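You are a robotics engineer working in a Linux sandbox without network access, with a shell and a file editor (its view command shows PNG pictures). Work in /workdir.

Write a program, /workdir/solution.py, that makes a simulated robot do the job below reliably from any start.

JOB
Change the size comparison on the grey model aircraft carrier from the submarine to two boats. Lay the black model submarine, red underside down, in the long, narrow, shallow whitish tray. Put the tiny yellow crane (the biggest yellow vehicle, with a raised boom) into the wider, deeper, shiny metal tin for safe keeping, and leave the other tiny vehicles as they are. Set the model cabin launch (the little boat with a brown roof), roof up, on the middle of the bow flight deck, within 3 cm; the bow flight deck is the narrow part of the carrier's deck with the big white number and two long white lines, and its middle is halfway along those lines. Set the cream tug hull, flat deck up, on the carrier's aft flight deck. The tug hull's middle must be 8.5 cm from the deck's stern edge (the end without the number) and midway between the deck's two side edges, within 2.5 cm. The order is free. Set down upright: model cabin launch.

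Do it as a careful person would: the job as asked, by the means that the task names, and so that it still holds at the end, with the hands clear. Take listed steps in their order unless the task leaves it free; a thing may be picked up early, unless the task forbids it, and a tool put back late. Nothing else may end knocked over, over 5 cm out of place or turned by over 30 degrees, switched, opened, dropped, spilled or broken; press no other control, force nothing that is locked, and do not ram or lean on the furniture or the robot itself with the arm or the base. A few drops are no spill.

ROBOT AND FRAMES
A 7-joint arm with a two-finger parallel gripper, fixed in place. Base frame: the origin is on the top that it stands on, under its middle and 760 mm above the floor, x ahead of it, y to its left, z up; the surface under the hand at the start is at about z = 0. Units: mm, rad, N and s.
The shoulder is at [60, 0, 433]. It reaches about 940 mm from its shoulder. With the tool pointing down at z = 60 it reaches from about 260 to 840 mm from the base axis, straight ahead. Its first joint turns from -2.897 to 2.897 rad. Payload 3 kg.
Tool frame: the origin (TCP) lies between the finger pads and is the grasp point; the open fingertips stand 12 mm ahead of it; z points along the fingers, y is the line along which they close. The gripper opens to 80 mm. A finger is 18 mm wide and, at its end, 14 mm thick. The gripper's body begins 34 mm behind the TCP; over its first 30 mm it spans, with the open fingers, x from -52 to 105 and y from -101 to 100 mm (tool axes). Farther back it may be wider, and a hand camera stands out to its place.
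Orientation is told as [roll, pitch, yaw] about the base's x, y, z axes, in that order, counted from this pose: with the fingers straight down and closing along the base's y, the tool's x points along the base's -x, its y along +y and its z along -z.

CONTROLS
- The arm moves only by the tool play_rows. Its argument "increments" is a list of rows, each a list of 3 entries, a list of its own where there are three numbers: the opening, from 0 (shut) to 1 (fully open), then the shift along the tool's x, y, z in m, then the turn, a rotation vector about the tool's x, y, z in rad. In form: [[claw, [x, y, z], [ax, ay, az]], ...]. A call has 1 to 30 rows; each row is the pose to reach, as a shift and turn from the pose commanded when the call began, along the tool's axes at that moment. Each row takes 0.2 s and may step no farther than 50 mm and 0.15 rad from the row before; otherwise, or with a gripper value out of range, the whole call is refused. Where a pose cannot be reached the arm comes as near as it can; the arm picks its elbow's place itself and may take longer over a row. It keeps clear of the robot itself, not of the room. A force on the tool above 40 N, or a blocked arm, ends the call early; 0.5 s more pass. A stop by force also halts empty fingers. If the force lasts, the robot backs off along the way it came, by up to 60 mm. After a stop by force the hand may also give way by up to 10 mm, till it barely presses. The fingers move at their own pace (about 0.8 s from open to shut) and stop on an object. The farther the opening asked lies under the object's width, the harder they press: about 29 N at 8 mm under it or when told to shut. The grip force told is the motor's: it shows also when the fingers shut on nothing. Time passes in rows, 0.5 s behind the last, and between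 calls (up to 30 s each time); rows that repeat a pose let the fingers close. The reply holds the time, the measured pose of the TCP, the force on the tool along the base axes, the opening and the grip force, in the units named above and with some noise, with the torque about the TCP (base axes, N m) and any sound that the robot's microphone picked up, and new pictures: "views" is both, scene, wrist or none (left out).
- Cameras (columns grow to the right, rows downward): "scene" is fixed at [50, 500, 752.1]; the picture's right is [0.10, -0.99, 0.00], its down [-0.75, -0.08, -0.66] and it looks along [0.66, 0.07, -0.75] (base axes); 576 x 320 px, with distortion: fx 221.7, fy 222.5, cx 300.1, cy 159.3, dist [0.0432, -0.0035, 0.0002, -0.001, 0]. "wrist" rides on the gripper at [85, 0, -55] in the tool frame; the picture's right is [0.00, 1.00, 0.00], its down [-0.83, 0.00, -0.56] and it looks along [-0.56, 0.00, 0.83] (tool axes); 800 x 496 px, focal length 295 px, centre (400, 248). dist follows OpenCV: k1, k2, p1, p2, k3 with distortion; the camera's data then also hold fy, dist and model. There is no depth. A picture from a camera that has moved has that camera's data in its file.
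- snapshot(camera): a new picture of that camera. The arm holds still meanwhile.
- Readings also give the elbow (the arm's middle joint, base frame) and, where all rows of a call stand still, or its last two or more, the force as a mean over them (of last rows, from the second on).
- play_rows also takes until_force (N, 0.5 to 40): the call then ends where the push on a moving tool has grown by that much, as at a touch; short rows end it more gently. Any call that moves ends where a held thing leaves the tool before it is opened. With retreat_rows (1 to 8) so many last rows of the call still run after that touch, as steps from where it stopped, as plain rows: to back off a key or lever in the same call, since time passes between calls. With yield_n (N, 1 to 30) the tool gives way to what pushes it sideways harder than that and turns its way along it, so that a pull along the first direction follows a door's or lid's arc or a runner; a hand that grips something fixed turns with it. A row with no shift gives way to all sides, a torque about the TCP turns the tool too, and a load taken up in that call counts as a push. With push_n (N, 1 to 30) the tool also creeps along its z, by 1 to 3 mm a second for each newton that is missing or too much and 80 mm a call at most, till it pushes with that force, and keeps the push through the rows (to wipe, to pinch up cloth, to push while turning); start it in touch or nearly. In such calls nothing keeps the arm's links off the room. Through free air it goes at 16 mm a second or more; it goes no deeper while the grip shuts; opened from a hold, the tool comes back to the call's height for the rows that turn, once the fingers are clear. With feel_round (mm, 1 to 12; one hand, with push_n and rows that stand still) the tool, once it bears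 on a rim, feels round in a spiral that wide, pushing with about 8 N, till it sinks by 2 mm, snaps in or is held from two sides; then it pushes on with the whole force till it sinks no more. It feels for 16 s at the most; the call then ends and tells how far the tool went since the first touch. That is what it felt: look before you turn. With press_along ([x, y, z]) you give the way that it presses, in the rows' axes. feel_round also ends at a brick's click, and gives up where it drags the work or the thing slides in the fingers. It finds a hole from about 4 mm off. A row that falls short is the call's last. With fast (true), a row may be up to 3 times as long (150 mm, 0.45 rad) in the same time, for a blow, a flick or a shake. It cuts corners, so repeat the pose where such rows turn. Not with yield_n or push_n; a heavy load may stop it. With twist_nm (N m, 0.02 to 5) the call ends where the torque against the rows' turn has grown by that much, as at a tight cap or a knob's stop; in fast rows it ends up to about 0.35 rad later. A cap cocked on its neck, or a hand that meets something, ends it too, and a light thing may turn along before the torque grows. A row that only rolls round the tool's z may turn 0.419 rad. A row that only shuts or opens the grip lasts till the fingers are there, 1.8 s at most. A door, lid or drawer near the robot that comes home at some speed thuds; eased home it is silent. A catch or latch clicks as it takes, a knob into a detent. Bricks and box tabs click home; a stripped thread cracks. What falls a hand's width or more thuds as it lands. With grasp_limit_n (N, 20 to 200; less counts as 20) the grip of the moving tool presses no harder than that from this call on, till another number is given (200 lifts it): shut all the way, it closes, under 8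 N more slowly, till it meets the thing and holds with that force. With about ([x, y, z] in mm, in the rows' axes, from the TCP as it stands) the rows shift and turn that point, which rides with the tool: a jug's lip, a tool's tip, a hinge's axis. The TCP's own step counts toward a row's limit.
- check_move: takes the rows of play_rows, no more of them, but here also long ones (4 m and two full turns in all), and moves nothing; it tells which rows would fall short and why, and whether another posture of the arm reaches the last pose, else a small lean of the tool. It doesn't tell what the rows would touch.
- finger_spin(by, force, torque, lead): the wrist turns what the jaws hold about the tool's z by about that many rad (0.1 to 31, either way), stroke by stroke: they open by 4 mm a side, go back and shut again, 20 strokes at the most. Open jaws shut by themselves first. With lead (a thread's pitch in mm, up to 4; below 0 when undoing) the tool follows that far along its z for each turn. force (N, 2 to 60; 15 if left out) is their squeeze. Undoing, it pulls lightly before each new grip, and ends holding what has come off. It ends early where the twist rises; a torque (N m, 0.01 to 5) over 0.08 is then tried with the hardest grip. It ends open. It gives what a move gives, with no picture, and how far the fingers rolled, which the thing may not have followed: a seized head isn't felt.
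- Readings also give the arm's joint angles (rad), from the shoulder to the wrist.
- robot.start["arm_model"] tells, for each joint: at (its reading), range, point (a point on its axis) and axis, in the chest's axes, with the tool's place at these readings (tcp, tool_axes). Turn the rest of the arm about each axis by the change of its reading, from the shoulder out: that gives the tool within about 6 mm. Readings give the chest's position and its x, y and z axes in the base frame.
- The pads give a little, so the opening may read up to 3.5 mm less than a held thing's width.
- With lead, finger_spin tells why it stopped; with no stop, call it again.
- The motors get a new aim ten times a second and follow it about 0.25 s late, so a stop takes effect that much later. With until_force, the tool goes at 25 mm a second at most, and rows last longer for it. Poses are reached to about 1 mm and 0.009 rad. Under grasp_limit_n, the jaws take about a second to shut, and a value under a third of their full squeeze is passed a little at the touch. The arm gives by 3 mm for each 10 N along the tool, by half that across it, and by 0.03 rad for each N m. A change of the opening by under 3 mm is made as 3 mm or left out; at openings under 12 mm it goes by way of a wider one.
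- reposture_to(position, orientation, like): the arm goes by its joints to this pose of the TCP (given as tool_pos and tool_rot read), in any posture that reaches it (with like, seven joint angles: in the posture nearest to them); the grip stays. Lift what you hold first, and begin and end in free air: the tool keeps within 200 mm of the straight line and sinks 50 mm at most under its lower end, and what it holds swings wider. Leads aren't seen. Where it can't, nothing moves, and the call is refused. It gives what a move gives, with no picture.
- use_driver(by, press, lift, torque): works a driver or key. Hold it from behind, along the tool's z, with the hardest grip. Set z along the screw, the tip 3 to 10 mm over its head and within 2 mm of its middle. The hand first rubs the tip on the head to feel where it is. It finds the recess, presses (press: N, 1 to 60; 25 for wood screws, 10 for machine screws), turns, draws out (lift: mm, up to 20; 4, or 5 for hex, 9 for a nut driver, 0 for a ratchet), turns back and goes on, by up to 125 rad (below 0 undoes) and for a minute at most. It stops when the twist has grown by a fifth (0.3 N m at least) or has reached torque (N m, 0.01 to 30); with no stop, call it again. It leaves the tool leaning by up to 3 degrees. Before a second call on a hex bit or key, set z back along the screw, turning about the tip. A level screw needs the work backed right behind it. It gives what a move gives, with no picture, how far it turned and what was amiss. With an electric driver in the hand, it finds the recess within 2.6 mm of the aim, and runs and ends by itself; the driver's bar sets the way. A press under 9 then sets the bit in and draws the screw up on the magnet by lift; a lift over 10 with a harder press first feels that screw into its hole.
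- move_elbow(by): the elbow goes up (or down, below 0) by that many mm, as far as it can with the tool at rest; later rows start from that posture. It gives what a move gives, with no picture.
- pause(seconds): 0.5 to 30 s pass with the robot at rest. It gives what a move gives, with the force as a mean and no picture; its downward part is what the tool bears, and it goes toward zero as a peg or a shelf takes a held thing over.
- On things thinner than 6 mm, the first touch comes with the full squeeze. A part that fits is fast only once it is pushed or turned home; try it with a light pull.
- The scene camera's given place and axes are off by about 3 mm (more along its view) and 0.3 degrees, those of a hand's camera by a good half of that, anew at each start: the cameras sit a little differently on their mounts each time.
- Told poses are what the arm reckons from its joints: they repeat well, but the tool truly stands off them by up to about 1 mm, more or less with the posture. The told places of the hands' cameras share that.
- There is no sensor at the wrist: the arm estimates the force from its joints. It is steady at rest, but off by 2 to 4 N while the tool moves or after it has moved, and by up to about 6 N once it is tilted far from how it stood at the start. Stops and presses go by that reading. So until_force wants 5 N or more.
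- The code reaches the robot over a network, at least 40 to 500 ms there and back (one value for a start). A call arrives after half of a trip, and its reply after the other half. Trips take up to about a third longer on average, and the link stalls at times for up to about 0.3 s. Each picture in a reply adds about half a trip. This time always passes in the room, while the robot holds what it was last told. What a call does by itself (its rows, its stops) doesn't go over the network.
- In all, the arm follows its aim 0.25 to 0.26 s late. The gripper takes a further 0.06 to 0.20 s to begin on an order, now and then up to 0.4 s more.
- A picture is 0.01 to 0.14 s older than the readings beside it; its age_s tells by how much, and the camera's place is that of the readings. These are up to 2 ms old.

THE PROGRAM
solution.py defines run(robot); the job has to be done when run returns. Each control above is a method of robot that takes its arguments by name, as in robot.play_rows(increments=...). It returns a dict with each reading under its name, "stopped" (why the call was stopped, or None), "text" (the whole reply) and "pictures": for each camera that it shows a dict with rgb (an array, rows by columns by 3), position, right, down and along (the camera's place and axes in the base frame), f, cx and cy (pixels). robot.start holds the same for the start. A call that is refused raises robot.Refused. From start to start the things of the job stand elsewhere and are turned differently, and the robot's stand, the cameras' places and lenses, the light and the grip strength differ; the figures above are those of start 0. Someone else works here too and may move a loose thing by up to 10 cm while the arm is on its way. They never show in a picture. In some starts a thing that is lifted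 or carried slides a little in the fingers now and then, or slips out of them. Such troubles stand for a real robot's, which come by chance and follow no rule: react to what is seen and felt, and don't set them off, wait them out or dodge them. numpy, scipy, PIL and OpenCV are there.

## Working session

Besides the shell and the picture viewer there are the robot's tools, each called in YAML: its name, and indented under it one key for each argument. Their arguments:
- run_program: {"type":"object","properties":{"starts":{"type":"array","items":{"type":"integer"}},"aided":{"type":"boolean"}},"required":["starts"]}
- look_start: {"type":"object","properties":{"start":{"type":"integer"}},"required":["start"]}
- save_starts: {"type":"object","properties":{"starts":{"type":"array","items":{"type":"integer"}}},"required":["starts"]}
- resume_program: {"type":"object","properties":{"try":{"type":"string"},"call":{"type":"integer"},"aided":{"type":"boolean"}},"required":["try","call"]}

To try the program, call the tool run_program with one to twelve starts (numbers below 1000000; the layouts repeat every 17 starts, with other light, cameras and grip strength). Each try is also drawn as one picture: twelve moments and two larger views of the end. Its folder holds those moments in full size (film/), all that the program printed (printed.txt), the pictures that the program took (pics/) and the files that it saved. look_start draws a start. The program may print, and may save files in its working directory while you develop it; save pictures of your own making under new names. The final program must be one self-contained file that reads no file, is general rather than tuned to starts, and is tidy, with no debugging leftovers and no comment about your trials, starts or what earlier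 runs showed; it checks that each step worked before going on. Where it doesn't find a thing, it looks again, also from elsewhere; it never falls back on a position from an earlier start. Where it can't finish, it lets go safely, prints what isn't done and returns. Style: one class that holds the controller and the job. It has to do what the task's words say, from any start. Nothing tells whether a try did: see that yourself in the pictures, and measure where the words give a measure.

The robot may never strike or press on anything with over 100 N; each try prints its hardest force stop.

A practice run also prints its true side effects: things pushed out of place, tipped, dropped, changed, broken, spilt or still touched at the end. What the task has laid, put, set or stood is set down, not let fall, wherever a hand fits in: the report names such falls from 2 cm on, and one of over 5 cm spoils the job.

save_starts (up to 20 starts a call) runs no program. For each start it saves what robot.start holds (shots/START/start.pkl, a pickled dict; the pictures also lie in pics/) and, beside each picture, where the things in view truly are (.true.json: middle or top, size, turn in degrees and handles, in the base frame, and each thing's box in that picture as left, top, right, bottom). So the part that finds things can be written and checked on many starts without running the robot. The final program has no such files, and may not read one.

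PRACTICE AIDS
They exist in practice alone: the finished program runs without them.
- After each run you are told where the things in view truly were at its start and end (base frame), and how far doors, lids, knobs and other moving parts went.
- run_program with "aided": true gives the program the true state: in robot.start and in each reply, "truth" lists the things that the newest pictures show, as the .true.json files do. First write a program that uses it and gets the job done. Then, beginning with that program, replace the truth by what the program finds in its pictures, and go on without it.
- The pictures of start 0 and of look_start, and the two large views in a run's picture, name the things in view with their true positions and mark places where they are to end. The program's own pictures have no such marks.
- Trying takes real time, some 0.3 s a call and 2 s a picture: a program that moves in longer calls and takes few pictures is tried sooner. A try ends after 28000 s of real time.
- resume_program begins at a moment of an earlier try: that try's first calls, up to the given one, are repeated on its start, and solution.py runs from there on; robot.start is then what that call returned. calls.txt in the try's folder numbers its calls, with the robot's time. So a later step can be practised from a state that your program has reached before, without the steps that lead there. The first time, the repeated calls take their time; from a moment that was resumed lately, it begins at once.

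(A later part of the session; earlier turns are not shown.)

run_program:
  starts: [97,98,99,100,101,102,103,104,105,106,107,108]
  aided: true

```text
start 97: the program ran to its end; ended at 226 s after 121 calls; force stops 0; side effects: none; picture: runs/026_start97/film.png
truly, at the start (base frame, mm): model submarine middle [619.0, 215.0, 99.0], turned -87.0 degrees; weighing tray top [310.0, 150.0, 1.0], turned -90.0 degrees; tiny crash crane middle [623.0, 388.0, 92.0], turned -90.0 degrees; offcut tin middle [387.0, 528.0, 14.0], turned -8.0 degrees; model cabin launch middle [215.0, 434.0, 16.0], turned -90.0 degrees; bow flight deck top [652.0, 580.0, 82.0], turned -90.0 degrees; tug hull middle [366.0, 684.0, 10.0], turned -85.0 degrees; aft flight deck top [638.0, 215.0, 82.0], turned -90.0 degrees; long light runner with a long branch middle [497.0, 186.0, 5.0], turned -90.0 degrees; thin dark sprue rod middle [492.0, 185.0, 4.0], turned -90.0 degrees; stubby thick light offcut middle [490.0, 162.0, 5.0], turned -90.0 degrees; short light pinned offcut middle [500.0, 200.0, 4.0], turned -90.0 degrees; long light runner with a short branch middle [508.0, 180.0, 5.0], turned -90.0 degrees; thin dark sprue rod middle [497.0, 164.0, 4.0], turned -87.0 degrees; dark T-shaped runner middle [521.0, 205.0, 5.0], turned -90.0 degrees; light runner with three pins middle [518.0, 155.0, 5.0], turned -90.0 degrees
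truly, at the end (base frame, mm): model submarine middle [310.0, 150.0, 21.0], turned -90.0 degrees; weighing tray top [310.0, 150.0, 1.0], turned -90.0 degrees; tiny crash crane middle [387.0, 528.0, 14.0], turned -33.0 degrees; offcut tin middle [387.0, 528.0, 14.0], turned -8.0 degrees; model cabin launch middle [656.0, 580.0, 98.0], turned 49.0 degrees; bow flight deck top [652.0, 580.0, 82.0], turned -90.0 degrees; tug hull middle [636.0, 213.0, 92.0], turned -90.0 degrees; aft flight deck top [638.0, 215.0, 82.0], turned -90.0 degrees; thick dark runner with an end pin middle [531.0, 188.0, 5.0], turned -90.0 degrees; short dark pinned offcut middle [537.0, 225.0, 4.0], turned -90.0 degrees; dark T-shaped runner middle [521.0, 205.0, 5.0], turned -90.0 degrees; very thin light sprue rod middle [514.0, 193.0, 4.0], turned -90.0 degrees; light runner with three pins middle [518.0, 155.0, 5.0], turned -90.0 degrees; plain light sprue rod middle [529.0, 140.0, 4.0], turned -90.0 degrees; long light runner with a short branch middle [508.0, 180.0, 5.0], turned -90.0 degrees; short light pinned offcut middle [500.0, 200.0, 4.0], turned -90.0 degrees
truly, parts that move: dial turns from 0 (shut) to 355 (open) degrees: 0 at the start, 0 to 0 on the way, 0 at the end; booklet cover turns from 0 (shut) to 180 (open) degrees: -0 at the start, -0 to -0 on the way, -0 at the end; kitchen scale tare button slides from 0 (shut) to 2 (open) mm: -0 at the start, -0 to -0 on the way, -0 at the end
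launch: it does not show where it was
Done: submarine in the tray, crane in the tin, launch on the bow deck, tug hull on the aft deck.

start 98: the program ran to its end; ended at 210 s after 109 calls; force stops 0; side effects: none; picture: runs/026_start98/film.png
truly, at the start (base frame, mm): model submarine middle [555.0, -321.0, 99.0], turned -132.0 degrees; weighing tray top [328.0, -99.0, 1.0], turned 49.0 degrees; tiny crash crane middle [680.0, -201.0, 92.0], turned -135.0 degrees; offcut tin middle [486.0, 96.0, 14.0], turned -31.0 degrees; model cabin launch middle [482.0, -81.0, 16.0], turned -135.0 degrees; bow flight deck top [836.0, -86.0, 82.0], turned -135.0 degrees; tug hull middle [730.0, 159.0, 10.0], turned -130.0 degrees; aft flight deck top [568.0, -334.0, 82.0], turned -135.0 degrees; short light pinned offcut middle [460.0, -247.0, 4.0], turned -135.0 degrees; long light runner with a long branch middle [448.0, -255.0, 5.0], turned -135.0 degrees; short thin dark sprue rod middle [477.0, -227.0, 4.0], turned -135.0 degrees; dark T-shaped runner middle [478.0, -258.0, 5.0], turned -135.0 degrees; thin dark sprue rod middle [443.0, -252.0, 4.0], turned -135.0 degrees; long light runner with a short branch middle [451.0, -267.0, 5.0], turned -135.0 degrees; very thin light sprue rod middle [465.0, -262.0, 4.0], turned -135.0 degrees; stubby thick light offcut middle [426.0, -267.0, 5.0], turned -135.0 degrees
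truly, at the end (base frame, mm): model submarine middle [327.0, -98.0, 21.0], turned -131.0 degrees; weighing tray top [327.0, -99.0, 1.0], turned 49.0 degrees; offcut tin middle [486.0, 96.0, 14.0], turned -31.0 degrees; model cabin launch middle [832.0, -90.0, 98.0], turned -135.0 degrees; bow flight deck top [836.0, -86.0, 82.0], turned -135.0 degrees; tug hull middle [567.0, -335.0, 92.0], turned -134.0 degrees; aft flight deck top [568.0, -334.0, 82.0], turned -135.0 degrees; short dark pinned offcut middle [503.0, -256.0, 4.0], turned -135.0 degrees; thick dark runner with an end pin middle [473.0, -278.0, 5.0], turned -135.0 degrees; dark T-shaped runner middle [478.0, -258.0, 5.0], turned -135.0 degrees; very thin light sprue rod middle [465.0, -262.0, 4.0], turned -135.0 degrees; long light runner with a short branch middle [451.0, -267.0, 5.0], turned -135.0 degrees; light runner with three pins middle [441.0, -292.0, 5.0], turned -135.0 degrees; plain light sprue rod middle [438.0, -310.0, 4.0], turned -135.0 degrees; short light pinned offcut middle [460.0, -247.0, 4.0], turned -135.0 degrees; long light runner with a long branch middle [448.0, -255.0, 5.0], turned -135.0 degrees
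truly, parts that move: kitchen scale tare button slides from 0 (shut) to 2 (open) mm: -0 at the start, -0 to -0 on the way, -0 at the end; booklet cover turns from 0 (shut) to 180 (open) degrees: -0 at the start, -0 to -0 on the way, -0 at the end
Done: submarine in the tray, crane in the tin, launch on the bow deck, tug hull on the aft deck.

start 99: the program ran to its end; ended at 206 s after 109 calls; force stops 0; side effects: none; picture: runs/026_start99/film.png
truly, at the start (base frame, mm): model submarine middle [619.0, 215.0, 99.0], turned -87.0 degrees; weighing tray top [301.0, 212.0, 1.0], turned 61.0 degrees; offcut tin middle [248.0, 403.0, 14.0], turned 11.0 degrees; model cabin launch middle [441.0, 495.0, 16.0], turned -90.0 degrees; bow flight deck top [652.0, 580.0, 82.0], turned -90.0 degrees; tug hull middle [447.0, 625.0, 10.0], turned -85.0 degrees; aft flight deck top [638.0, 215.0, 82.0], turned -90.0 degrees; dial middle [520.0, -210.0, 48.0], turned to 0.0 degrees (shut 0.0, open 355.0); kitchen timer middle [520.0, -210.0, 17.0], turned -90.0 degrees; booklet cover middle [464.0, 130.0, 3.0], turned to -0.0 degrees (shut 0.0, open 180.0); instruction booklet middle [464.0, 130.0, 1.0], turned -91.0 degrees; plain light sprue rod middle [529.0, 141.0, 4.0], turned -90.0 degrees; light runner with three pins middle [518.0, 155.0, 5.0], turned -90.0 degrees; stubby thick light offcut middle [490.0, 162.0, 5.0], turned -90.0 degrees; thin dark sprue rod middle [497.0, 164.0, 4.0], turned -87.0 degrees; long light runner with a short branch middle [508.0, 180.0, 5.0], turned -90.0 degrees
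truly, at the end (base frame, mm): model submarine middle [300.0, 212.0, 21.0], turned -119.0 degrees; weighing tray top [301.0, 212.0, 1.0], turned 61.0 degrees; tiny crash crane middle [247.0, 404.0, 14.0], turned -14.0 degrees; offcut tin middle [248.0, 403.0, 14.0], turned 11.0 degrees; model cabin launch middle [653.0, 581.0, 98.0], turned 50.0 degrees; bow flight deck top [652.0, 580.0, 82.0], turned -90.0 degrees; tug hull middle [639.0, 214.0, 92.0], turned -89.0 degrees; aft flight deck top [638.0, 215.0, 82.0], turned -90.0 degrees; short dark pinned offcut middle [537.0, 225.0, 4.0], turned -90.0 degrees; thick dark runner with an end pin middle [531.0, 188.0, 5.0], turned -90.0 degrees; dark T-shaped runner middle [521.0, 205.0, 5.0], turned -90.0 degrees; very thin light sprue rod middle [514.0, 194.0, 4.0], turned -90.0 degrees; plain light sprue rod middle [529.0, 141.0, 4.0], turned -90.0 degrees; light runner with three pins middle [518.0, 155.0, 5.0], turned -90.0 degrees; long light runner with a short branch middle [508.0, 180.0, 5.0], turned -90.0 degrees; short light pinned offcut middle [500.0, 200.0, 4.0], turned -90.0 degrees
truly, parts that move: dial turns from 0 (shut) to 355 (open) degrees: 0 at the start, 0 to 0 on the way, 0 at the end; booklet cover turns from 0 (shut) to 180 (open) degrees: -0 at the start, -0 to -0 on the way, -0 at the end; kitchen scale tare button slides from 0 (shut) to 2 (open) mm: -0 at the start, -0 to -0 on the way, -0 at the end
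Done: submarine in the tray, crane in the tin, launch on the bow deck, tug hull on the aft deck.

start 100: the program ran to its end; ended at 211 s after 108 calls; force stops 0; side effects: none; picture: runs/026_start100/film.png
truly, at the start (base frame, mm): model submarine middle [619.0, 215.0, 99.0], turned -87.0 degrees; weighing tray top [272.0, 226.0, 1.0], turned 94.0 degrees; tiny crash crane middle [623.0, 388.0, 92.0], turned -90.0 degrees; offcut tin middle [306.0, 446.0, 14.0], turned 174.0 degrees; model cabin launch middle [215.0, 326.0, 16.0], turned -90.0 degrees; bow flight deck top [652.0, 580.0, 82.0], turned -90.0 degrees; tug hull middle [377.0, 697.0, 10.0], turned -85.0 degrees; aft flight deck top [638.0, 215.0, 82.0], turned -90.0 degrees; booklet cover middle [464.0, 130.0, 3.0], turned to -0.0 degrees (shut 0.0, open 180.0); instruction booklet middle [464.0, 130.0, 1.0], turned -91.0 degrees; stubby thick light offcut middle [490.0, 162.0, 5.0], turned -90.0 degrees; thin dark sprue rod middle [497.0, 164.0, 4.0], turned -87.0 degrees; light runner with three pins middle [518.0, 155.0, 5.0], turned -90.0 degrees; plain light sprue rod middle [529.0, 140.0, 4.0], turned -90.0 degrees; thin dark sprue rod middle [492.0, 185.0, 4.0], turned -90.0 degrees; long light runner with a short branch middle [508.0, 180.0, 5.0], turned -90.0 degrees
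truly, at the end (base frame, mm): model submarine middle [272.0, 226.0, 21.0], turned -86.0 degrees; weighing tray top [272.0, 226.0, 1.0], turned 94.0 degrees; tiny crash crane middle [305.0, 447.0, 14.0], turned -31.0 degrees; offcut tin middle [306.0, 446.0, 14.0], turned 174.0 degrees; model cabin launch middle [656.0, 581.0, 98.0], turned 50.0 degrees; bow flight deck top [652.0, 580.0, 82.0], turned -90.0 degrees; tug hull middle [637.0, 215.0, 92.0], turned -90.0 degrees; aft flight deck top [638.0, 215.0, 82.0], turned -90.0 degrees; short dark pinned offcut middle [537.0, 225.0, 4.0], turned -90.0 degrees; thick dark runner with an end pin middle [531.0, 188.0, 5.0], turned -90.0 degrees; dark T-shaped runner middle [521.0, 205.0, 5.0], turned -90.0 degrees; very thin light sprue rod middle [514.0, 193.0, 4.0], turned -90.0 degrees; long light runner with a short branch middle [508.0, 180.0, 5.0], turned -90.0 degrees; light runner with three pins middle [518.0, 155.0, 5.0], turned -90.0 degrees; plain light sprue rod middle [529.0, 140.0, 4.0], turned -90.0 degrees; short light pinned offcut middle [500.0, 200.0, 4.0], turned -90.0 degrees
truly, parts that move: booklet cover turns from 0 (shut) to 180 (open) degrees: -0 at the start, -0 to -0 on the way, -0 at the end; dial turns from 0 (shut) to 355 (open) degrees: 0 at the start, 0 to 0 on the way, 0 at the end; turntable platter turns from 0 (shut) to 360 (open) degrees: -0 at the start, -0 to -0 on the way, -0 at the end; kitchen scale tare button slides from 0 (shut) to 2 (open) mm: -0 at the start, -0 to -0 on the way, -0 at the end
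Done: submarine in the tray, crane in the tin, launch on the bow deck, tug hull on the aft deck.

start 101: the program ran to its end; ended at 286 s after 127 calls; force stops 0; side effects: none; picture: runs/026_start101/film.png
truly, at the start (base frame, mm): model submarine middle [619.0, 265.0, 99.0], turned -87.0 degrees; weighing tray top [306.0, 257.0, 1.0], turned -81.0 degrees; tiny crash crane middle [623.0, 438.0, 92.0], turned -90.0 degrees; offcut tin middle [364.0, 475.0, 14.0], turned -169.0 degrees; model cabin launch middle [373.0, 262.0, 16.0], turned -90.0 degrees; bow flight deck top [652.0, 630.0, 82.0], turned -90.0 degrees; tug hull middle [373.0, 752.0, 10.0], turned -85.0 degrees; aft flight deck top [638.0, 265.0, 82.0], turned -90.0 degrees; weighing tray middle [306.0, 257.0, 7.0], turned -81.0 degrees; sprue corner middle [497.0, 312.0, 2.0], turned -90.0 degrees; long light runner with a long branch middle [497.0, 236.0, 5.0], turned -90.0 degrees; stubby thick light offcut middle [490.0, 212.0, 5.0], turned -90.0 degrees; long light runner with a short branch middle [508.0, 230.0, 5.0], turned -90.0 degrees; dark T-shaped runner middle [521.0, 255.0, 5.0], turned -90.0 degrees; thin dark sprue rod middle [497.0, 214.0, 4.0], turned -87.0 degrees; booklet cover middle [464.0, 180.0, 3.0], turned to -0.0 degrees (shut 0.0, open 180.0)
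truly, at the end (base frame, mm): model submarine middle [306.0, 256.0, 21.0], turned -80.0 degrees; weighing tray top [306.0, 257.0, 1.0], turned -81.0 degrees; tiny crash crane middle [363.0, 476.0, 14.0], turned -14.0 degrees; offcut tin middle [364.0, 475.0, 14.0], turned -169.0 degrees; model cabin launch middle [655.0, 631.0, 98.0], turned 50.0 degrees; bow flight deck top [652.0, 630.0, 82.0], turned -90.0 degrees; tug hull middle [637.0, 264.0, 92.0], turned -91.0 degrees; aft flight deck top [638.0, 265.0, 82.0], turned -90.0 degrees; thick dark runner with an end pin middle [528.0, 239.0, 5.0], turned -90.0 degrees; short dark pinned offcut middle [534.0, 276.0, 4.0], turned -89.0 degrees; dark T-shaped runner middle [518.0, 256.0, 5.0], turned -90.0 degrees; very thin light sprue rod middle [512.0, 245.0, 4.0], turned -89.0 degrees; plain light sprue rod middle [527.0, 192.0, 4.0], turned -89.0 degrees; light runner with three pins middle [516.0, 206.0, 5.0], turned -89.0 degrees; long light runner with a short branch middle [505.0, 231.0, 5.0], turned -89.0 degrees; short light pinned offcut middle [497.0, 251.0, 4.0], turned -89.0 degrees
truly, parts that move: booklet cover turns from 0 (shut) to 180 (open) degrees: -0 at the start, -0 to -0 on the way, -0 at the end; dial turns from 0 (shut) to 355 (open) degrees: 0 at the start, 0 to 0 on the way, 0 at the end; kitchen scale tare button slides from 0 (shut) to 2 (open) mm: -0 at the start, -0 to -0 on the way, -0 at the end
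Done: submarine in the tray, crane in the tin, launch on the bow deck, tug hull on the aft deck.

start 102: the program ran to its end; ended at 214 s after 109 calls; force stops 0; side effects: none; picture: runs/026_start102/film.png
truly, at the start (base frame, mm): model submarine middle [619.0, 215.0, 99.0], turned -87.0 degrees; weighing tray top [324.0, 156.0, 1.0], turned -86.0 degrees; tiny crash crane middle [623.0, 388.0, 92.0], turned -90.0 degrees; offcut tin middle [394.0, 483.0, 14.0], turned -64.0 degrees; model cabin launch middle [249.0, 443.0, 16.0], turned -90.0 degrees; bow flight deck top [652.0, 580.0, 82.0], turned -90.0 degrees; tug hull middle [362.0, 682.0, 10.0], turned -85.0 degrees; aft flight deck top [638.0, 215.0, 82.0], turned -90.0 degrees; tiny jet middle [190.0, 222.0, 4.0], turned -90.0 degrees; spare runner middle [190.0, 220.0, 2.0], turned -90.0 degrees; frigate hull middle [180.0, 640.0, 9.0], turned -93.0 degrees; destroyer hull middle [250.0, 650.0, 9.0], turned -78.0 degrees; weighing tray middle [324.0, 156.0, 7.0], turned -86.0 degrees; cork sanding block middle [190.0, 50.0, 12.0], turned -82.0 degrees
truly, at the end (base frame, mm): model submarine middle [324.0, 156.0, 21.0], turned -86.0 degrees; weighing tray top [324.0, 156.0, 1.0], turned -86.0 degrees; tiny crash crane middle [394.0, 482.0, 14.0], turned -44.0 degrees; offcut tin middle [394.0, 483.0, 14.0], turned -64.0 degrees; tug hull middle [637.0, 214.0, 92.0], turned -90.0 degrees; aft flight deck top [638.0, 215.0, 82.0], turned -90.0 degrees; thick dark runner with an end pin middle [531.0, 188.0, 5.0], turned -90.0 degrees; short dark pinned offcut middle [537.0, 225.0, 4.0], turned -90.0 degrees; dark T-shaped runner middle [521.0, 205.0, 5.0],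 turned -90.0 degrees; very thin light sprue rod middle [514.0, 193.0, 4.0], turned -90.0 degrees; light runner with three pins middle [518.0, 155.0, 5.0], turned -90.0 degrees; plain light sprue rod middle [529.0, 140.0, 4.0], turned -90.0 degrees; long light runner with a short branch middle [508.0, 180.0, 5.0], turned -90.0 degrees; short light pinned offcut middle [500.0, 200.0, 4.0], turned -90.0 degrees; long light runner with a long branch middle [497.0, 186.0, 5.0], turned -90.0 degrees; short thin dark sprue rod middle [498.0, 227.0, 4.0], turned -90.0 degrees
truly, parts that move: dial turns from 0 (shut) to 355 (open) degrees: 0 at the start, 0 to 0 on the way, 0 at the end; booklet cover turns from 0 (shut) to 180 (open) degrees: -0 at the start, -0 to -0 on the way, -0 at the end; turntable platter turns from 0 (shut) to 360 (open) degrees: -0 at the start, -0 to -0 on the way, -0 at the end; kitchen scale tare button slides from 0 (shut) to 2 (open) mm: -0 at the start, -0 to -0 on the way, -0 at the end
Done: submarine in the tray, crane in the tin, launch on the bow deck, tug hull on the aft deck.

start 103: the program ran to its end; ended at 310 s after 158 calls; force stops 0; side effects: none; picture: runs/026_start103/film.png
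truly, at the start (base frame, mm): model submarine middle [619.0, 165.0, 99.0], turned -87.0 degrees; weighing tray top [320.0, 162.0, 1.0], turned 87.0 degrees; tiny crash crane middle [623.0, 338.0, 92.0], turned -90.0 degrees; offcut tin middle [389.0, 455.0, 14.0], turned -88.0 degrees; model cabin launch middle [238.0, 159.0, 16.0], turned -90.0 degrees; bow flight deck top [652.0, 530.0, 82.0], turned -90.0 degrees; tug hull middle [355.0, 587.0, 10.0], turned -85.0 degrees; aft flight deck top [638.0, 165.0, 82.0], turned -90.0 degrees; tiny folded-wing radar plane middle [505.0, 353.0, 12.0], turned -90.0 degrees; tiny wide-winged bomber middle [548.0, 370.0, 28.0], turned -90.0 degrees; tiny tow tractor middle [622.0, 394.0, 87.0], turned -90.0 degrees; tiny narrow delta jet middle [497.0, 386.0, 9.0], turned -90.0 degrees; ship nameplate middle [566.0, 357.0, 26.0], turned -90.0 degrees; sprue corner middle [497.0, 213.0, 2.0], turned -90.0 degrees; aircraft sprue middle [524.0, 406.0, 18.0], turned -90.0 degrees; dark runner with a middle pin middle [537.0, 345.0, 5.0], turned -90.0 degrees
truly, at the end (base frame, mm): model submarine middle [312.0, 163.0, 21.0], turned -93.0 degrees; weighing tray top [320.0, 162.0, 1.0], turned 88.0 degrees; tiny crash crane middle [390.0, 455.0, 14.0], turned -68.0 degrees; offcut tin middle [389.0, 455.0, 14.0], turned -88.0 degrees; model cabin launch middle [653.0, 531.0, 98.0], turned 90.0 degrees; bow flight deck top [652.0, 530.0, 82.0], turned -89.0 degrees; tug hull middle [641.0, 164.0, 92.0], turned -89.0 degrees; aft flight deck top [641.0, 165.0, 82.0], turned -89.0 degrees; short dark pinned offcut middle [537.0, 175.0, 4.0], turned -90.0 degrees; thick dark runner with an end pin middle [531.0, 138.0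, 5.0], turned -90.0 degrees; dark T-shaped runner middle [521.0, 155.0, 5.0], turned -90.0 degrees; very thin light sprue rod middle [514.0, 144.0, 4.0], turned -90.0 degrees; long light runner with a short branch middle [508.0, 130.0, 5.0], turned -90.0 degrees; light runner with three pins middle [518.0, 105.0, 5.0], turned -90.0 degrees; plain light sprue rod middle [529.0, 91.0, 4.0], turned -90.0 degrees; short light pinned offcut middle [500.0, 150.0, 4.0], turned -90.0 degrees
truly, parts that move: dial turns from 0 (shut) to 355 (open) degrees: 0 at the start, 0 to 0 on the way, 0 at the end; booklet cover turns from 0 (shut) to 180 (open) degrees: -0 at the start, -0 to -0 on the way, -0 at the end; kitchen scale tare button slides from 0 (shut) to 2 (open) mm: -0 at the start, -0 to -0 on the way, -0 at the end
submarine: it does not show where it was
Done: submarine in the tray, crane in the tin, launch on the bow deck, tug hull on the aft deck.

start 104: the program ran to its end; ended at 285 s after 133 calls; force stops 0; side effects: none; picture: runs/026_start104/film.png
truly, at the start (base frame, mm): model submarine middle [619.0, 265.0, 99.0], turned -87.0 degrees; weighing tray top [290.0, 229.0, 1.0], turned 105.0 degrees; tiny crash crane middle [623.0, 438.0, 92.0], turned -90.0 degrees; offcut tin middle [350.0, 530.0, 14.0], turned 0.0 degrees; model cabin launch middle [418.0, 354.0, 16.0], turned -90.0 degrees; bow flight deck top [652.0, 630.0, 82.0], turned -90.0 degrees; tug hull middle [372.0, 746.0, 10.0], turned -85.0 degrees; aft flight deck top [638.0, 265.0, 82.0], turned -90.0 degrees; tiny jet middle [190.0, 272.0, 4.0], turned -90.0 degrees; spare runner middle [190.0, 270.0, 2.0], turned -90.0 degrees; weighing tray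 middle [290.0, 229.0, 7.0], turned 105.0 degrees; cork sanding block middle [190.0, 100.0, 12.0], turned -82.0 degrees
truly, at the end (base frame, mm): model submarine middle [289.0, 229.0, 21.0], turned -75.0 degrees; weighing tray top [286.0, 229.0, 1.0], turned 105.0 degrees; tiny crash crane middle [349.0, 529.0, 14.0], turned -26.0 degrees; offcut tin middle [350.0, 530.0, 14.0], turned 0.0 degrees; tug hull middle [638.0, 264.0, 92.0], turned -91.0 degrees; aft flight deck top [638.0, 265.0, 82.0], turned -90.0 degrees; thick dark runner with an end pin middle [531.0, 238.0, 5.0], turned -90.0 degrees; short dark pinned offcut middle [537.0, 275.0, 4.0], turned -90.0 degrees; dark T-shaped runner middle [521.0, 255.0, 5.0], turned -90.0 degrees; very thin light sprue rod middle [514.0, 243.0, 4.0], turned -90.0 degrees; plain light sprue rod middle [529.0, 190.0, 4.0], turned -90.0 degrees; light runner with three pins middle [518.0, 205.0, 5.0], turned -90.0 degrees; long light runner with a short branch middle [508.0, 230.0, 5.0], turned -90.0 degrees; short light pinned offcut middle [500.0, 250.0, 4.0], turned -90.0 degrees; long light runner with a long branch middle [497.0, 236.0, 5.0], turned -90.0 degrees; short thin dark sprue rod middle [498.0, 277.0, 4.0], turned -90.0 degrees
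truly, parts that move: dial turns from 0 (shut) to 355 (open) degrees: 0 at the start, 0 to 0 on the way, 0 at the end; booklet cover turns from 0 (shut) to 180 (open) degrees: -0 at the start, -0 to -0 on the way, -0 at the end; kitchen scale tare button slides from 0 (shut) to 2 (open) mm: -0 at the start, -0 to -0 on the way, -0 at the end
Done: submarine in the tray, crane in the tin, launch on the bow deck, tug hull on the aft deck.

start 105: the program ran to its end; ended at 247 s after 120 calls; force stops 0; side effects: none; picture: runs/026_start105/film.png
truly, at the start (base frame, mm): model submarine middle [619.0, 265.0, 99.0], turned -87.0 degrees; weighing tray top [347.0, 310.0, 1.0], turned 95.0 degrees; tiny crash crane middle [623.0, 438.0, 92.0], turned -90.0 degrees; offcut tin middle [303.0, 516.0, 14.0], turned -87.0 degrees; model cabin launch middle [206.0, 429.0, 16.0], turned -90.0 degrees; bow flight deck top [652.0, 630.0, 82.0], turned -90.0 degrees; tug hull middle [434.0, 683.0, 10.0], turned -85.0 degrees; aft flight deck top [638.0, 265.0, 82.0], turned -90.0 degrees; tiny jet middle [190.0, 272.0, 4.0], turned -90.0 degrees; spare runner middle [190.0, 270.0, 2.0], turned -90.0 degrees; weighing tray middle [347.0, 310.0, 7.0], turned 95.0 degrees; frigate hull middle [180.0, 690.0, 9.0], turned -93.0 degrees; destroyer hull middle [250.0, 700.0, 9.0], turned -78.0 degrees; tiny narrow delta jet middle [497.0, 486.0, 9.0], turned -90.0 degrees; tiny folded-wing radar plane middle [505.0, 453.0, 12.0], turned -90.0 degrees; tiny short-winged fighter middle [498.0, 524.0, 8.0], turned -90.0 degrees
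truly, at the end (base frame, mm): model submarine middle [348.0, 308.0, 21.0], turned -85.0 degrees; weighing tray top [348.0, 310.0, 1.0], turned 95.0 degrees; tiny crash crane middle [303.0, 517.0, 14.0], turned -111.0 degrees; offcut tin middle [303.0, 516.0, 14.0], turned -87.0 degrees; model cabin launch middle [655.0, 632.0, 98.0], turned 50.0 degrees; bow flight deck top [652.0, 630.0, 82.0], turned -90.0 degrees; tug hull middle [638.0, 266.0, 92.0], turned -89.0 degrees; aft flight deck top [638.0, 265.0, 82.0], turned -90.0 degrees; short dark pinned offcut middle [537.0, 275.0, 4.0], turned -90.0 degrees; thick dark runner with an end pin middle [531.0, 238.0, 5.0], turned -90.0 degrees; dark T-shaped runner middle [521.0, 255.0, 5.0], turned -90.0 degrees; very thin light sprue rod middle [514.0, 243.0, 4.0], turned -90.0 degrees; plain light sprue rod middle [529.0, 190.0, 4.0], turned -90.0 degrees; light runner with three pins middle [518.0, 205.0, 5.0], turned -90.0 degrees; long light runner with a short branch middle [508.0, 230.0, 5.0], turned -90.0 degrees; short light pinned offcut middle [500.0, 250.0, 4.0], turned -90.0 degrees
truly, parts that move: dial turns from 0 (shut) to 355 (open) degrees: 0 at the start, 0 to 0 on the way, 0 at the end; booklet cover turns from 0 (shut) to 180 (open) degrees: -0 at the start, -0 to -0 on the way, -0 at the end
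submarine: it does not show where it was
Done: submarine in the tray, crane in the tin, launch on the bow deck, tug hull on the aft deck.

start 106: the program ran to its end; ended at 253 s after 110 calls; force stops 0; side effects: none; picture: runs/026_start106/film.png
truly, at the start (base frame, mm): model submarine middle [619.0, 215.0, 99.0], turned -87.0 degrees; weighing tray top [301.0, 200.0, 1.0], turned -125.0 degrees; tiny crash crane middle [623.0, 388.0, 92.0], turned -90.0 degrees; offcut tin middle [223.0, 393.0, 14.0], turned 97.0 degrees; model cabin launch middle [389.0, 447.0, 16.0], turned -90.0 degrees; bow flight deck top [652.0, 580.0, 82.0], turned -90.0 degrees; tug hull middle [369.0, 591.0, 10.0], turned -85.0 degrees; aft flight deck top [638.0, 215.0, 82.0], turned -90.0 degrees; light runner with three pins middle [518.0, 155.0, 5.0], turned -90.0 degrees; stubby thick light offcut middle [490.0, 162.0, 5.0], turned -90.0 degrees; thin dark sprue rod middle [497.0, 164.0, 4.0], turned -87.0 degrees; long light runner with a short branch middle [508.0, 180.0, 5.0], turned -90.0 degrees; plain light sprue rod middle [529.0, 140.0, 4.0], turned -90.0 degrees; long light runner with a long branch middle [497.0, 186.0, 5.0], turned -90.0 degrees; thin dark sprue rod middle [492.0, 185.0, 4.0], turned -90.0 degrees; thick dark runner with an end pin middle [531.0, 188.0, 5.0], turned -90.0 degrees
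truly, at the end (base frame, mm): model submarine middle [301.0, 200.0, 21.0], turned -124.0 degrees; weighing tray top [302.0, 200.0, 1.0], turned -125.0 degrees; offcut tin middle [223.0, 393.0, 14.0], turned 97.0 degrees; model cabin launch middle [655.0, 579.0, 98.0], turned 50.0 degrees; bow flight deck top [652.0, 580.0, 82.0], turned -90.0 degrees; tug hull middle [639.0, 214.0, 92.0], turned -90.0 degrees; aft flight deck top [638.0, 215.0, 82.0], turned -90.0 degrees; short dark pinned offcut middle [537.0, 225.0, 4.0], turned -90.0 degrees; thick dark runner with an end pin middle [531.0, 188.0, 5.0], turned -90.0 degrees; dark T-shaped runner middle [521.0, 205.0, 5.0], turned -90.0 degrees; very thin light sprue rod middle [514.0, 193.0, 4.0], turned -90.0 degrees; plain light sprue rod middle [529.0, 140.0, 4.0], turned -90.0 degrees; light runner with three pins middle [518.0, 155.0, 5.0], turned -90.0 degrees; long light runner with a short branch middle [508.0, 180.0, 5.0], turned -90.0 degrees; short light pinned offcut middle [500.0, 200.0, 4.0], turned -90.0 degrees; long light runner with a long branch middle [497.0, 186.0, 5.0], turned -90.0 degrees
truly, parts that move: dial turns from 0 (shut) to 355 (open) degrees: 0 at the start, 0 to 0 on the way, 0 at the end; booklet cover turns from 0 (shut) to 180 (open) degrees: -0 at the start, -0 to -0 on the way, -0 at the end; kitchen scale tare button slides from 0 (shut) to 2 (open) mm: -0 at the start, -0 to -0 on the way, -0 at the end
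Done: submarine in the tray, crane in the tin, launch on the bow deck, tug hull on the aft deck.

start 107: the program ran to its end; ended at 292 s after 139 calls; force stops 0; side effects: none; picture: runs/026_start107/film.png
truly, at the start (base frame, mm): model submarine middle [590.0, -286.0, 99.0], turned -132.0 degrees; weighing tray top [310.0, -75.0, 1.0], turned 54.0 degrees; tiny crash crane middle [716.0, -166.0, 92.0], turned -135.0 degrees; offcut tin middle [537.0, 152.0, 14.0], turned -45.0 degrees; model cabin launch middle [363.0, -128.0, 16.0], turned -135.0 degrees; bow flight deck top [871.0, -51.0, 82.0], turned -135.0 degrees; tug hull middle [748.0, 218.0, 10.0], turned -130.0 degrees; aft flight deck top [603.0, -299.0, 82.0], turned -135.0 degrees; sprue corner middle [537.0, -166.0, 2.0], turned -135.0 degrees; short light pinned offcut middle [496.0, -212.0, 4.0], turned -135.0 degrees; thin dark sprue rod middle [479.0, -217.0, 4.0], turned -135.0 degrees; long light runner with a long branch middle [483.0, -219.0, 5.0], turned -135.0 degrees; weighing tray middle [310.0, -75.0, 7.0], turned 54.0 degrees; stubby thick light offcut middle [461.0, -231.0, 5.0], turned -135.0 degrees; dark T-shaped runner middle [513.0, -223.0, 5.0], turned -135.0 degrees; long light runner with a short branch middle [486.0, -232.0, 5.0], turned -135.0 degrees
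truly, at the end (base frame, mm): model submarine middle [304.0, -81.0, 21.0], turned -126.0 degrees; weighing tray top [310.0, -75.0, 1.0], turned 54.0 degrees; offcut tin middle [537.0, 152.0, 14.0], turned -45.0 degrees; model cabin launch middle [872.0, -51.0, 98.0], turned 45.0 degrees; bow flight deck top [871.0, -51.0, 82.0], turned -135.0 degrees; tug hull middle [603.0, -300.0, 92.0], turned -135.0 degrees; aft flight deck top [603.0, -299.0, 82.0], turned -135.0 degrees; short dark pinned offcut middle [539.0, -220.0, 4.0], turned -135.0 degrees; thick dark runner with an end pin middle [508.0, -242.0, 5.0], turned -135.0 degrees; dark T-shaped runner middle [513.0, -223.0, 5.0], turned -135.0 degrees; very thin light sprue rod middle [501.0, -227.0, 4.0], turned -135.0 degrees; long light runner with a short branch middle [486.0, -232.0, 5.0], turned -135.0 degrees; light runner with three pins middle [476.0, -256.0, 5.0], turned -135.0 degrees; plain light sprue rod middle [474.0, -275.0, 4.0], turned -135.0 degrees; short light pinned offcut middle [496.0, -212.0, 4.0], turned -135.0 degrees; long light runner with a long branch middle [483.0, -219.0, 5.0], turned -135.0 degrees
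truly, parts that move: booklet cover turns from 0 (shut) to 180 (open) degrees: -0 at the start, -0 to -0 on the way, -0 at the end; kitchen scale tare button slides from 0 (shut) to 2 (open) mm: -0 at the start, -0 to -0 on the way, -0 at the end
Done: submarine in the tray, crane in the tin, launch on the bow deck, tug hull on the aft deck.

start 108: the program ran to its end; ended at 219 s after 109 calls; force stops 0; side effects: none; picture: runs/026_start108/film.png
truly, at the start (base frame, mm): model submarine middle [619.0, 265.0, 99.0], turned -87.0 degrees; weighing tray top [310.0, 200.0, 1.0], turned -90.0 degrees; tiny crash crane middle [623.0, 438.0, 92.0], turned -90.0 degrees; offcut tin middle [343.0, 457.0, 14.0], turned -110.0 degrees; model cabin launch middle [233.0, 551.0, 16.0], turned -90.0 degrees; bow flight deck top [652.0, 630.0, 82.0], turned -90.0 degrees; tug hull middle [371.0, 650.0, 10.0], turned -85.0 degrees; aft flight deck top [638.0, 265.0, 82.0], turned -90.0 degrees; frigate hull middle [180.0, 690.0, 9.0], turned -93.0 degrees; tiny jet middle [190.0, 272.0, 4.0], turned -90.0 degrees; spare runner middle [190.0, 270.0, 2.0], turned -90.0 degrees; destroyer hull middle [250.0, 700.0, 9.0], turned -78.0 degrees
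truly, at the end (base frame, mm): model submarine middle [310.0, 200.0, 21.0], turned -90.0 degrees; weighing tray top [310.0, 200.0, 1.0], turned -90.0 degrees; tiny crash crane middle [343.0, 456.0, 14.0], turned 45.0 degrees; offcut tin middle [343.0, 457.0, 14.0], turned -110.0 degrees; model cabin launch middle [656.0, 632.0, 98.0], turned 50.0 degrees; bow flight deck top [652.0, 630.0, 82.0], turned -90.0 degrees; tug hull middle [638.0, 265.0, 92.0], turned -90.0 degrees; aft flight deck top [638.0, 265.0, 82.0], turned -90.0 degrees; thick dark runner with an end pin middle [531.0, 238.0, 5.0], turned -90.0 degrees; short dark pinned offcut middle [537.0, 275.0, 4.0], turned -90.0 degrees; dark T-shaped runner middle [521.0, 255.0, 5.0], turned -90.0 degrees; very thin light sprue rod middle [514.0, 243.0, 4.0], turned -90.0 degrees; plain light sprue rod middle [529.0, 190.0, 4.0], turned -90.0 degrees; light runner with three pins middle [518.0, 205.0, 5.0], turned -90.0 degrees; long light runner with a short branch middle [508.0, 230.0, 5.0], turned -90.0 degrees; short light pinned offcut middle [500.0, 250.0, 4.0], turned -90.0 degrees
truly, parts that move: dial turns from 0 (shut) to 355 (open) degrees: 0 at the start, 0 to 0 on the way, 0 at the end; booklet cover turns from 0 (shut) to 180 (open) degrees: -0 at the start, -0 to -0 on the way, -0 at the end; turntable platter turns from 0 (shut) to 360 (open) degrees: -0 at the start, -0 to -0 on the way, -0 at the end; kitchen scale tare button slides from 0 (shut) to 2 (open) mm: -0 at the start, -0 to -0 on the way, -0 at the end
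Done: submarine in the tray, crane in the tin, launch on the bow deck, tug hull on the aft deck.
```

```bash
cd /workdir/dev; python summ.py 026 | cut -c1-150 | grep -v "plan.*None" | head -150
```

```text
== 026_start100  211.2
== 026_start101  285.0
    132.8 plan launch bench 110 (array([ 0. ,  0. ,  2.5, 36. ,  0. ]), 0, 0, array([389.6,  17.5,   0. ,   1.6])) cpu 0.7
== 026_start102  213.9
== 026_start103  310.0
     46.6    TRUTH moved model submarine [619.0, 165.0, 99.0] -87.0 -> [673.0, 207.0, 97.0] -92.0 42
     46.6 track#8 submarine False 0.00 d 2.5 err [-41.9  52.7   6. ] 5° tilt 42
     46.6 LET_GO RuntimeError('it does not show where it was') None
  BAD   49.0 search#9 submarine 1 0.58 [667.8  206.86  82.     1.54] err [-0.3  5.2  6. ] 0° tilt 42 rival ['0.15', '0.00'] cpu 3.3
  BAD   53.6 search#10 submarine 1 0.60 [667.73 207.49  82.     1.54] err [0.3 5.3 6. ] 0° tilt 42 rival ['0.35', '0.15'] cpu 3.3
     53.6    roll 48
  BAD   90.6 search#16 submarine 1 0.70 [320.69 162.51   4.     1.52] err [0.2 6.3 6. ] 0° tilt 50 rival ['0.60'] cpu 2.4
     90.6    roll 54
     90.6 ROLL_UPRIGHT
    100.8    STOP row 11: touch [325.8, 151.7, 34.8] [-0.3, 0.7, 1.9] 0.0 None
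    104.5    TRUTH moved model submarine [327.0, 162.0, 18.0] -93.0 -> [307.0, 164.0, 21.0] -93.0 19
    110.0    roll -16
    110.0 ROLL_UPRIGHT
    120.3    STOP row 11: touch [306.9, 152.7, 34.4] [-1.3, 1.0, 3.1] 0.0 None
    122.7    TRUTH moved model submarine [307.0, 163.0, 21.0] -93.0 -> [313.0, 163.0, 21.0] -93.0 1
    168.6 track#25 tin False 0.52 d 0.6 err [-0.3 -1.   0. ] -179° tilt 0
    176.7 plan launch bench 110 (array([ 0. ,  1.6, 15.5, 34. , 60. ]), 0, -10, array([409.7, 283.3,   0. ,   1.6])) cpu 0.6
    203.0    STOP row 15: touch [408.2, 283.4, 28.5] [-0.6, 0.2, 0.9] 19.1 None
== 026_start104  284.3
     73.9    STOP row 15: touch [288.5, 234.4, 24.9] [-0.4, -1.7, 2.3] 17.0 None
     75.2    STOP row 3: touche [288.8, 233.9, 24.6] [0.0, -1.4, 3.8] 17.0 None
     78.4    STOP row 5: touche [287.0, 233.3, 24.4] [-1.5, 0.0, 3.2] 17.0 None
     79.9    STOP row 4: touche [287.0, 233.3, 24.4] [-2.0, -0.1, 3.0] 17.0 None
     83.4    STOP row 5: touche [290.6, 234.2, 24.6] [-0.8, -0.8, 3.0] 17.0 None
     84.9    STOP row 4: touche [290.1, 233.9, 24.6] [-1.2, -1.2, 1.5] 17.0 None
     89.0    TRUTH moved model submarine [290.0, 229.0, 22.0] -75.0 -> [294.0, 230.0, 21.0] -75.0 24
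     89.0    TRUTH moved weighing tray/top [290.0, 229.0, 1.0] 105.0 -> [286.0, 229.0, 1.0] 105.0 None
     89.0    TRUTH moved weighing tray [290.0, 229.0, 7.0] 105.0 -> [286.0, 229.0, 7.0] 105.0 0
     96.3    roll 32
     96.3 ROLL_UPRIGHT
    107.7    STOP row 10: touch [296.9, 219.1, 34.7] [0.1, -0.7, 3.3] 0.0 None
    110.8    TRUTH moved model submarine [294.0, 230.0, 20.0] -75.0 -> [282.0, 227.0, 21.0] -75.0 18
    116.8    roll -16
    116.8 ROLL_UPRIGHT
    127.6    STOP row 10: touch [284.8, 216.1, 34.6] [-0.4, -0.9, 1.5] 0.0 None
    130.1    TRUTH moved model submarine [282.0, 227.0, 21.0] -75.0 -> [289.0, 229.0, 21.0] -75.0 7
== 026_start105  246.4
     52.6    TRUTH moved model submarine [619.0, 265.0, 99.0] -87.0 -> [636.0, 339.0, 99.0] -86.0 4
     52.6 track#9 submarine False 0.00 d 0.5 err [-73.2  21.7   1. ] 0° tilt 4
     52.6 LET_GO RuntimeError('it does not show where it was') None
== 026_start106  251.9
== 026_start107  291.2
    124.5 track#19 tin False 0.47 d 1.0 err [-1.1 -1.8  0. ] 179° tilt 0
    135.6 plan launch bench 110 (array([ 0. ,  0. ,  2.5, 36. ,  0. ]), 0, 0, array([447.7, -40.7,   0. ,   0.8])) cpu 0.7
    165.0 UNWIND [478.29 -15.87 126.7    0.     0.6    0.68] clock: 165.0;tool_pos: [458.2, -32.2, 91.3];tool_rot: [-0.005, 0.192, 0.75];ft_force: [-1
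    167.2    REPOSTURE {'position': [458.19732451935124, -32.20561790783472, 339.93643023204356], 'orientation': [-0.37257249305431106, -0.15335408523
    172.5    REPOSTURE {'position': [478.2868291470418, -15.867849426208167, 340.0], 'orientation': [0.0, 0.597, 0.6806784082777884], 'like': [0.10190
    265.5 track#39 carrier False 0.59 d 1.6 err [-0.5  1.   0. ] 0° tilt None
    279.9 track#42 tin False 0.49 d 1.4 err [-1.7 -2.4  0. ] 179° tilt 0
== 026_start108  219.1
== 026_start97  225.6
    129.9    TRUTH moved model cabin launch [215.0, 434.0, 16.0] -90.0 -> [272.0, 455.0, 16.0] -87.0 0
    129.9 track#23 launch False 0.02 d 2.5 err [ 11.8 -55.3   0. ] 176° tilt 0
    129.9 LET_GO RuntimeError('it does not show where it was') None
== 026_start98  210.3
== 026_start99  206.2
     68.0    TRUTH moved model submarine [300.0, 212.0, 21.0] -119.0 -> [300.0, 212.0, 29.0] -119.0 0
     69.2    TRUTH moved model submarine [300.0, 212.0, 29.0] -119.0 -> [300.0, 212.0, 21.0] -119.0 0
('carrier', 'close') min [0.71, 0.79, 0.81] rival [0.2, 0.21]
('carrier', 'survey') min [0.76, 0.79, 0.85] rival [0.26, 0.27]
('carrier', 'track') min [0.61, 0.62, 0.62] rival 
('crane', 'close') min [0.92, 0.92, 0.93] rival [0.47, 0.48]
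('crane', 'track') min [0.33, 0.33, 0.34] rival 
('launch', 'close') min [0.8, 0.8, 0.8] rival [0.53, 0.68]
('launch', 'survey') min [0.7, 0.7, 0.7] rival [0.62, 0.66]
('launch', 'track') min [0.7, 0.76, 0.77] rival 
('submarine', 'close') min [0.59, 0.59, 0.68] rival [0.31, 0.4]
('submarine', 'track') min [0.49, 0.56, 0.59] rival 
('tin', 'close') min [0.67, 0.68, 0.69] rival [0.5, 0.5]
('tin', 'survey') min [0.61, 0.68, 0.69] rival [0.55, 0.6]
('tin', 'track') min [0.54, 0.56, 0.57] rival 
('tray', 'close') min [0.7, 0.76, 0.77] rival [0.7, 0.71]
('tray', 'survey') min [0.61, 0.64, 0.66] rival [0.6, 0.64]
('tray', 'track') min [0.47, 0.55, 0.56] rival 
('tug', 'close') min [0.69, 0.7, 0.7] rival [0.57, 0.59]
('tug', 'survey') min [0.77, 0.8, 0.84] rival [0.65, 0.66]
('tug', 'track') min [0.4, 0.45, 0.45] rival 
```

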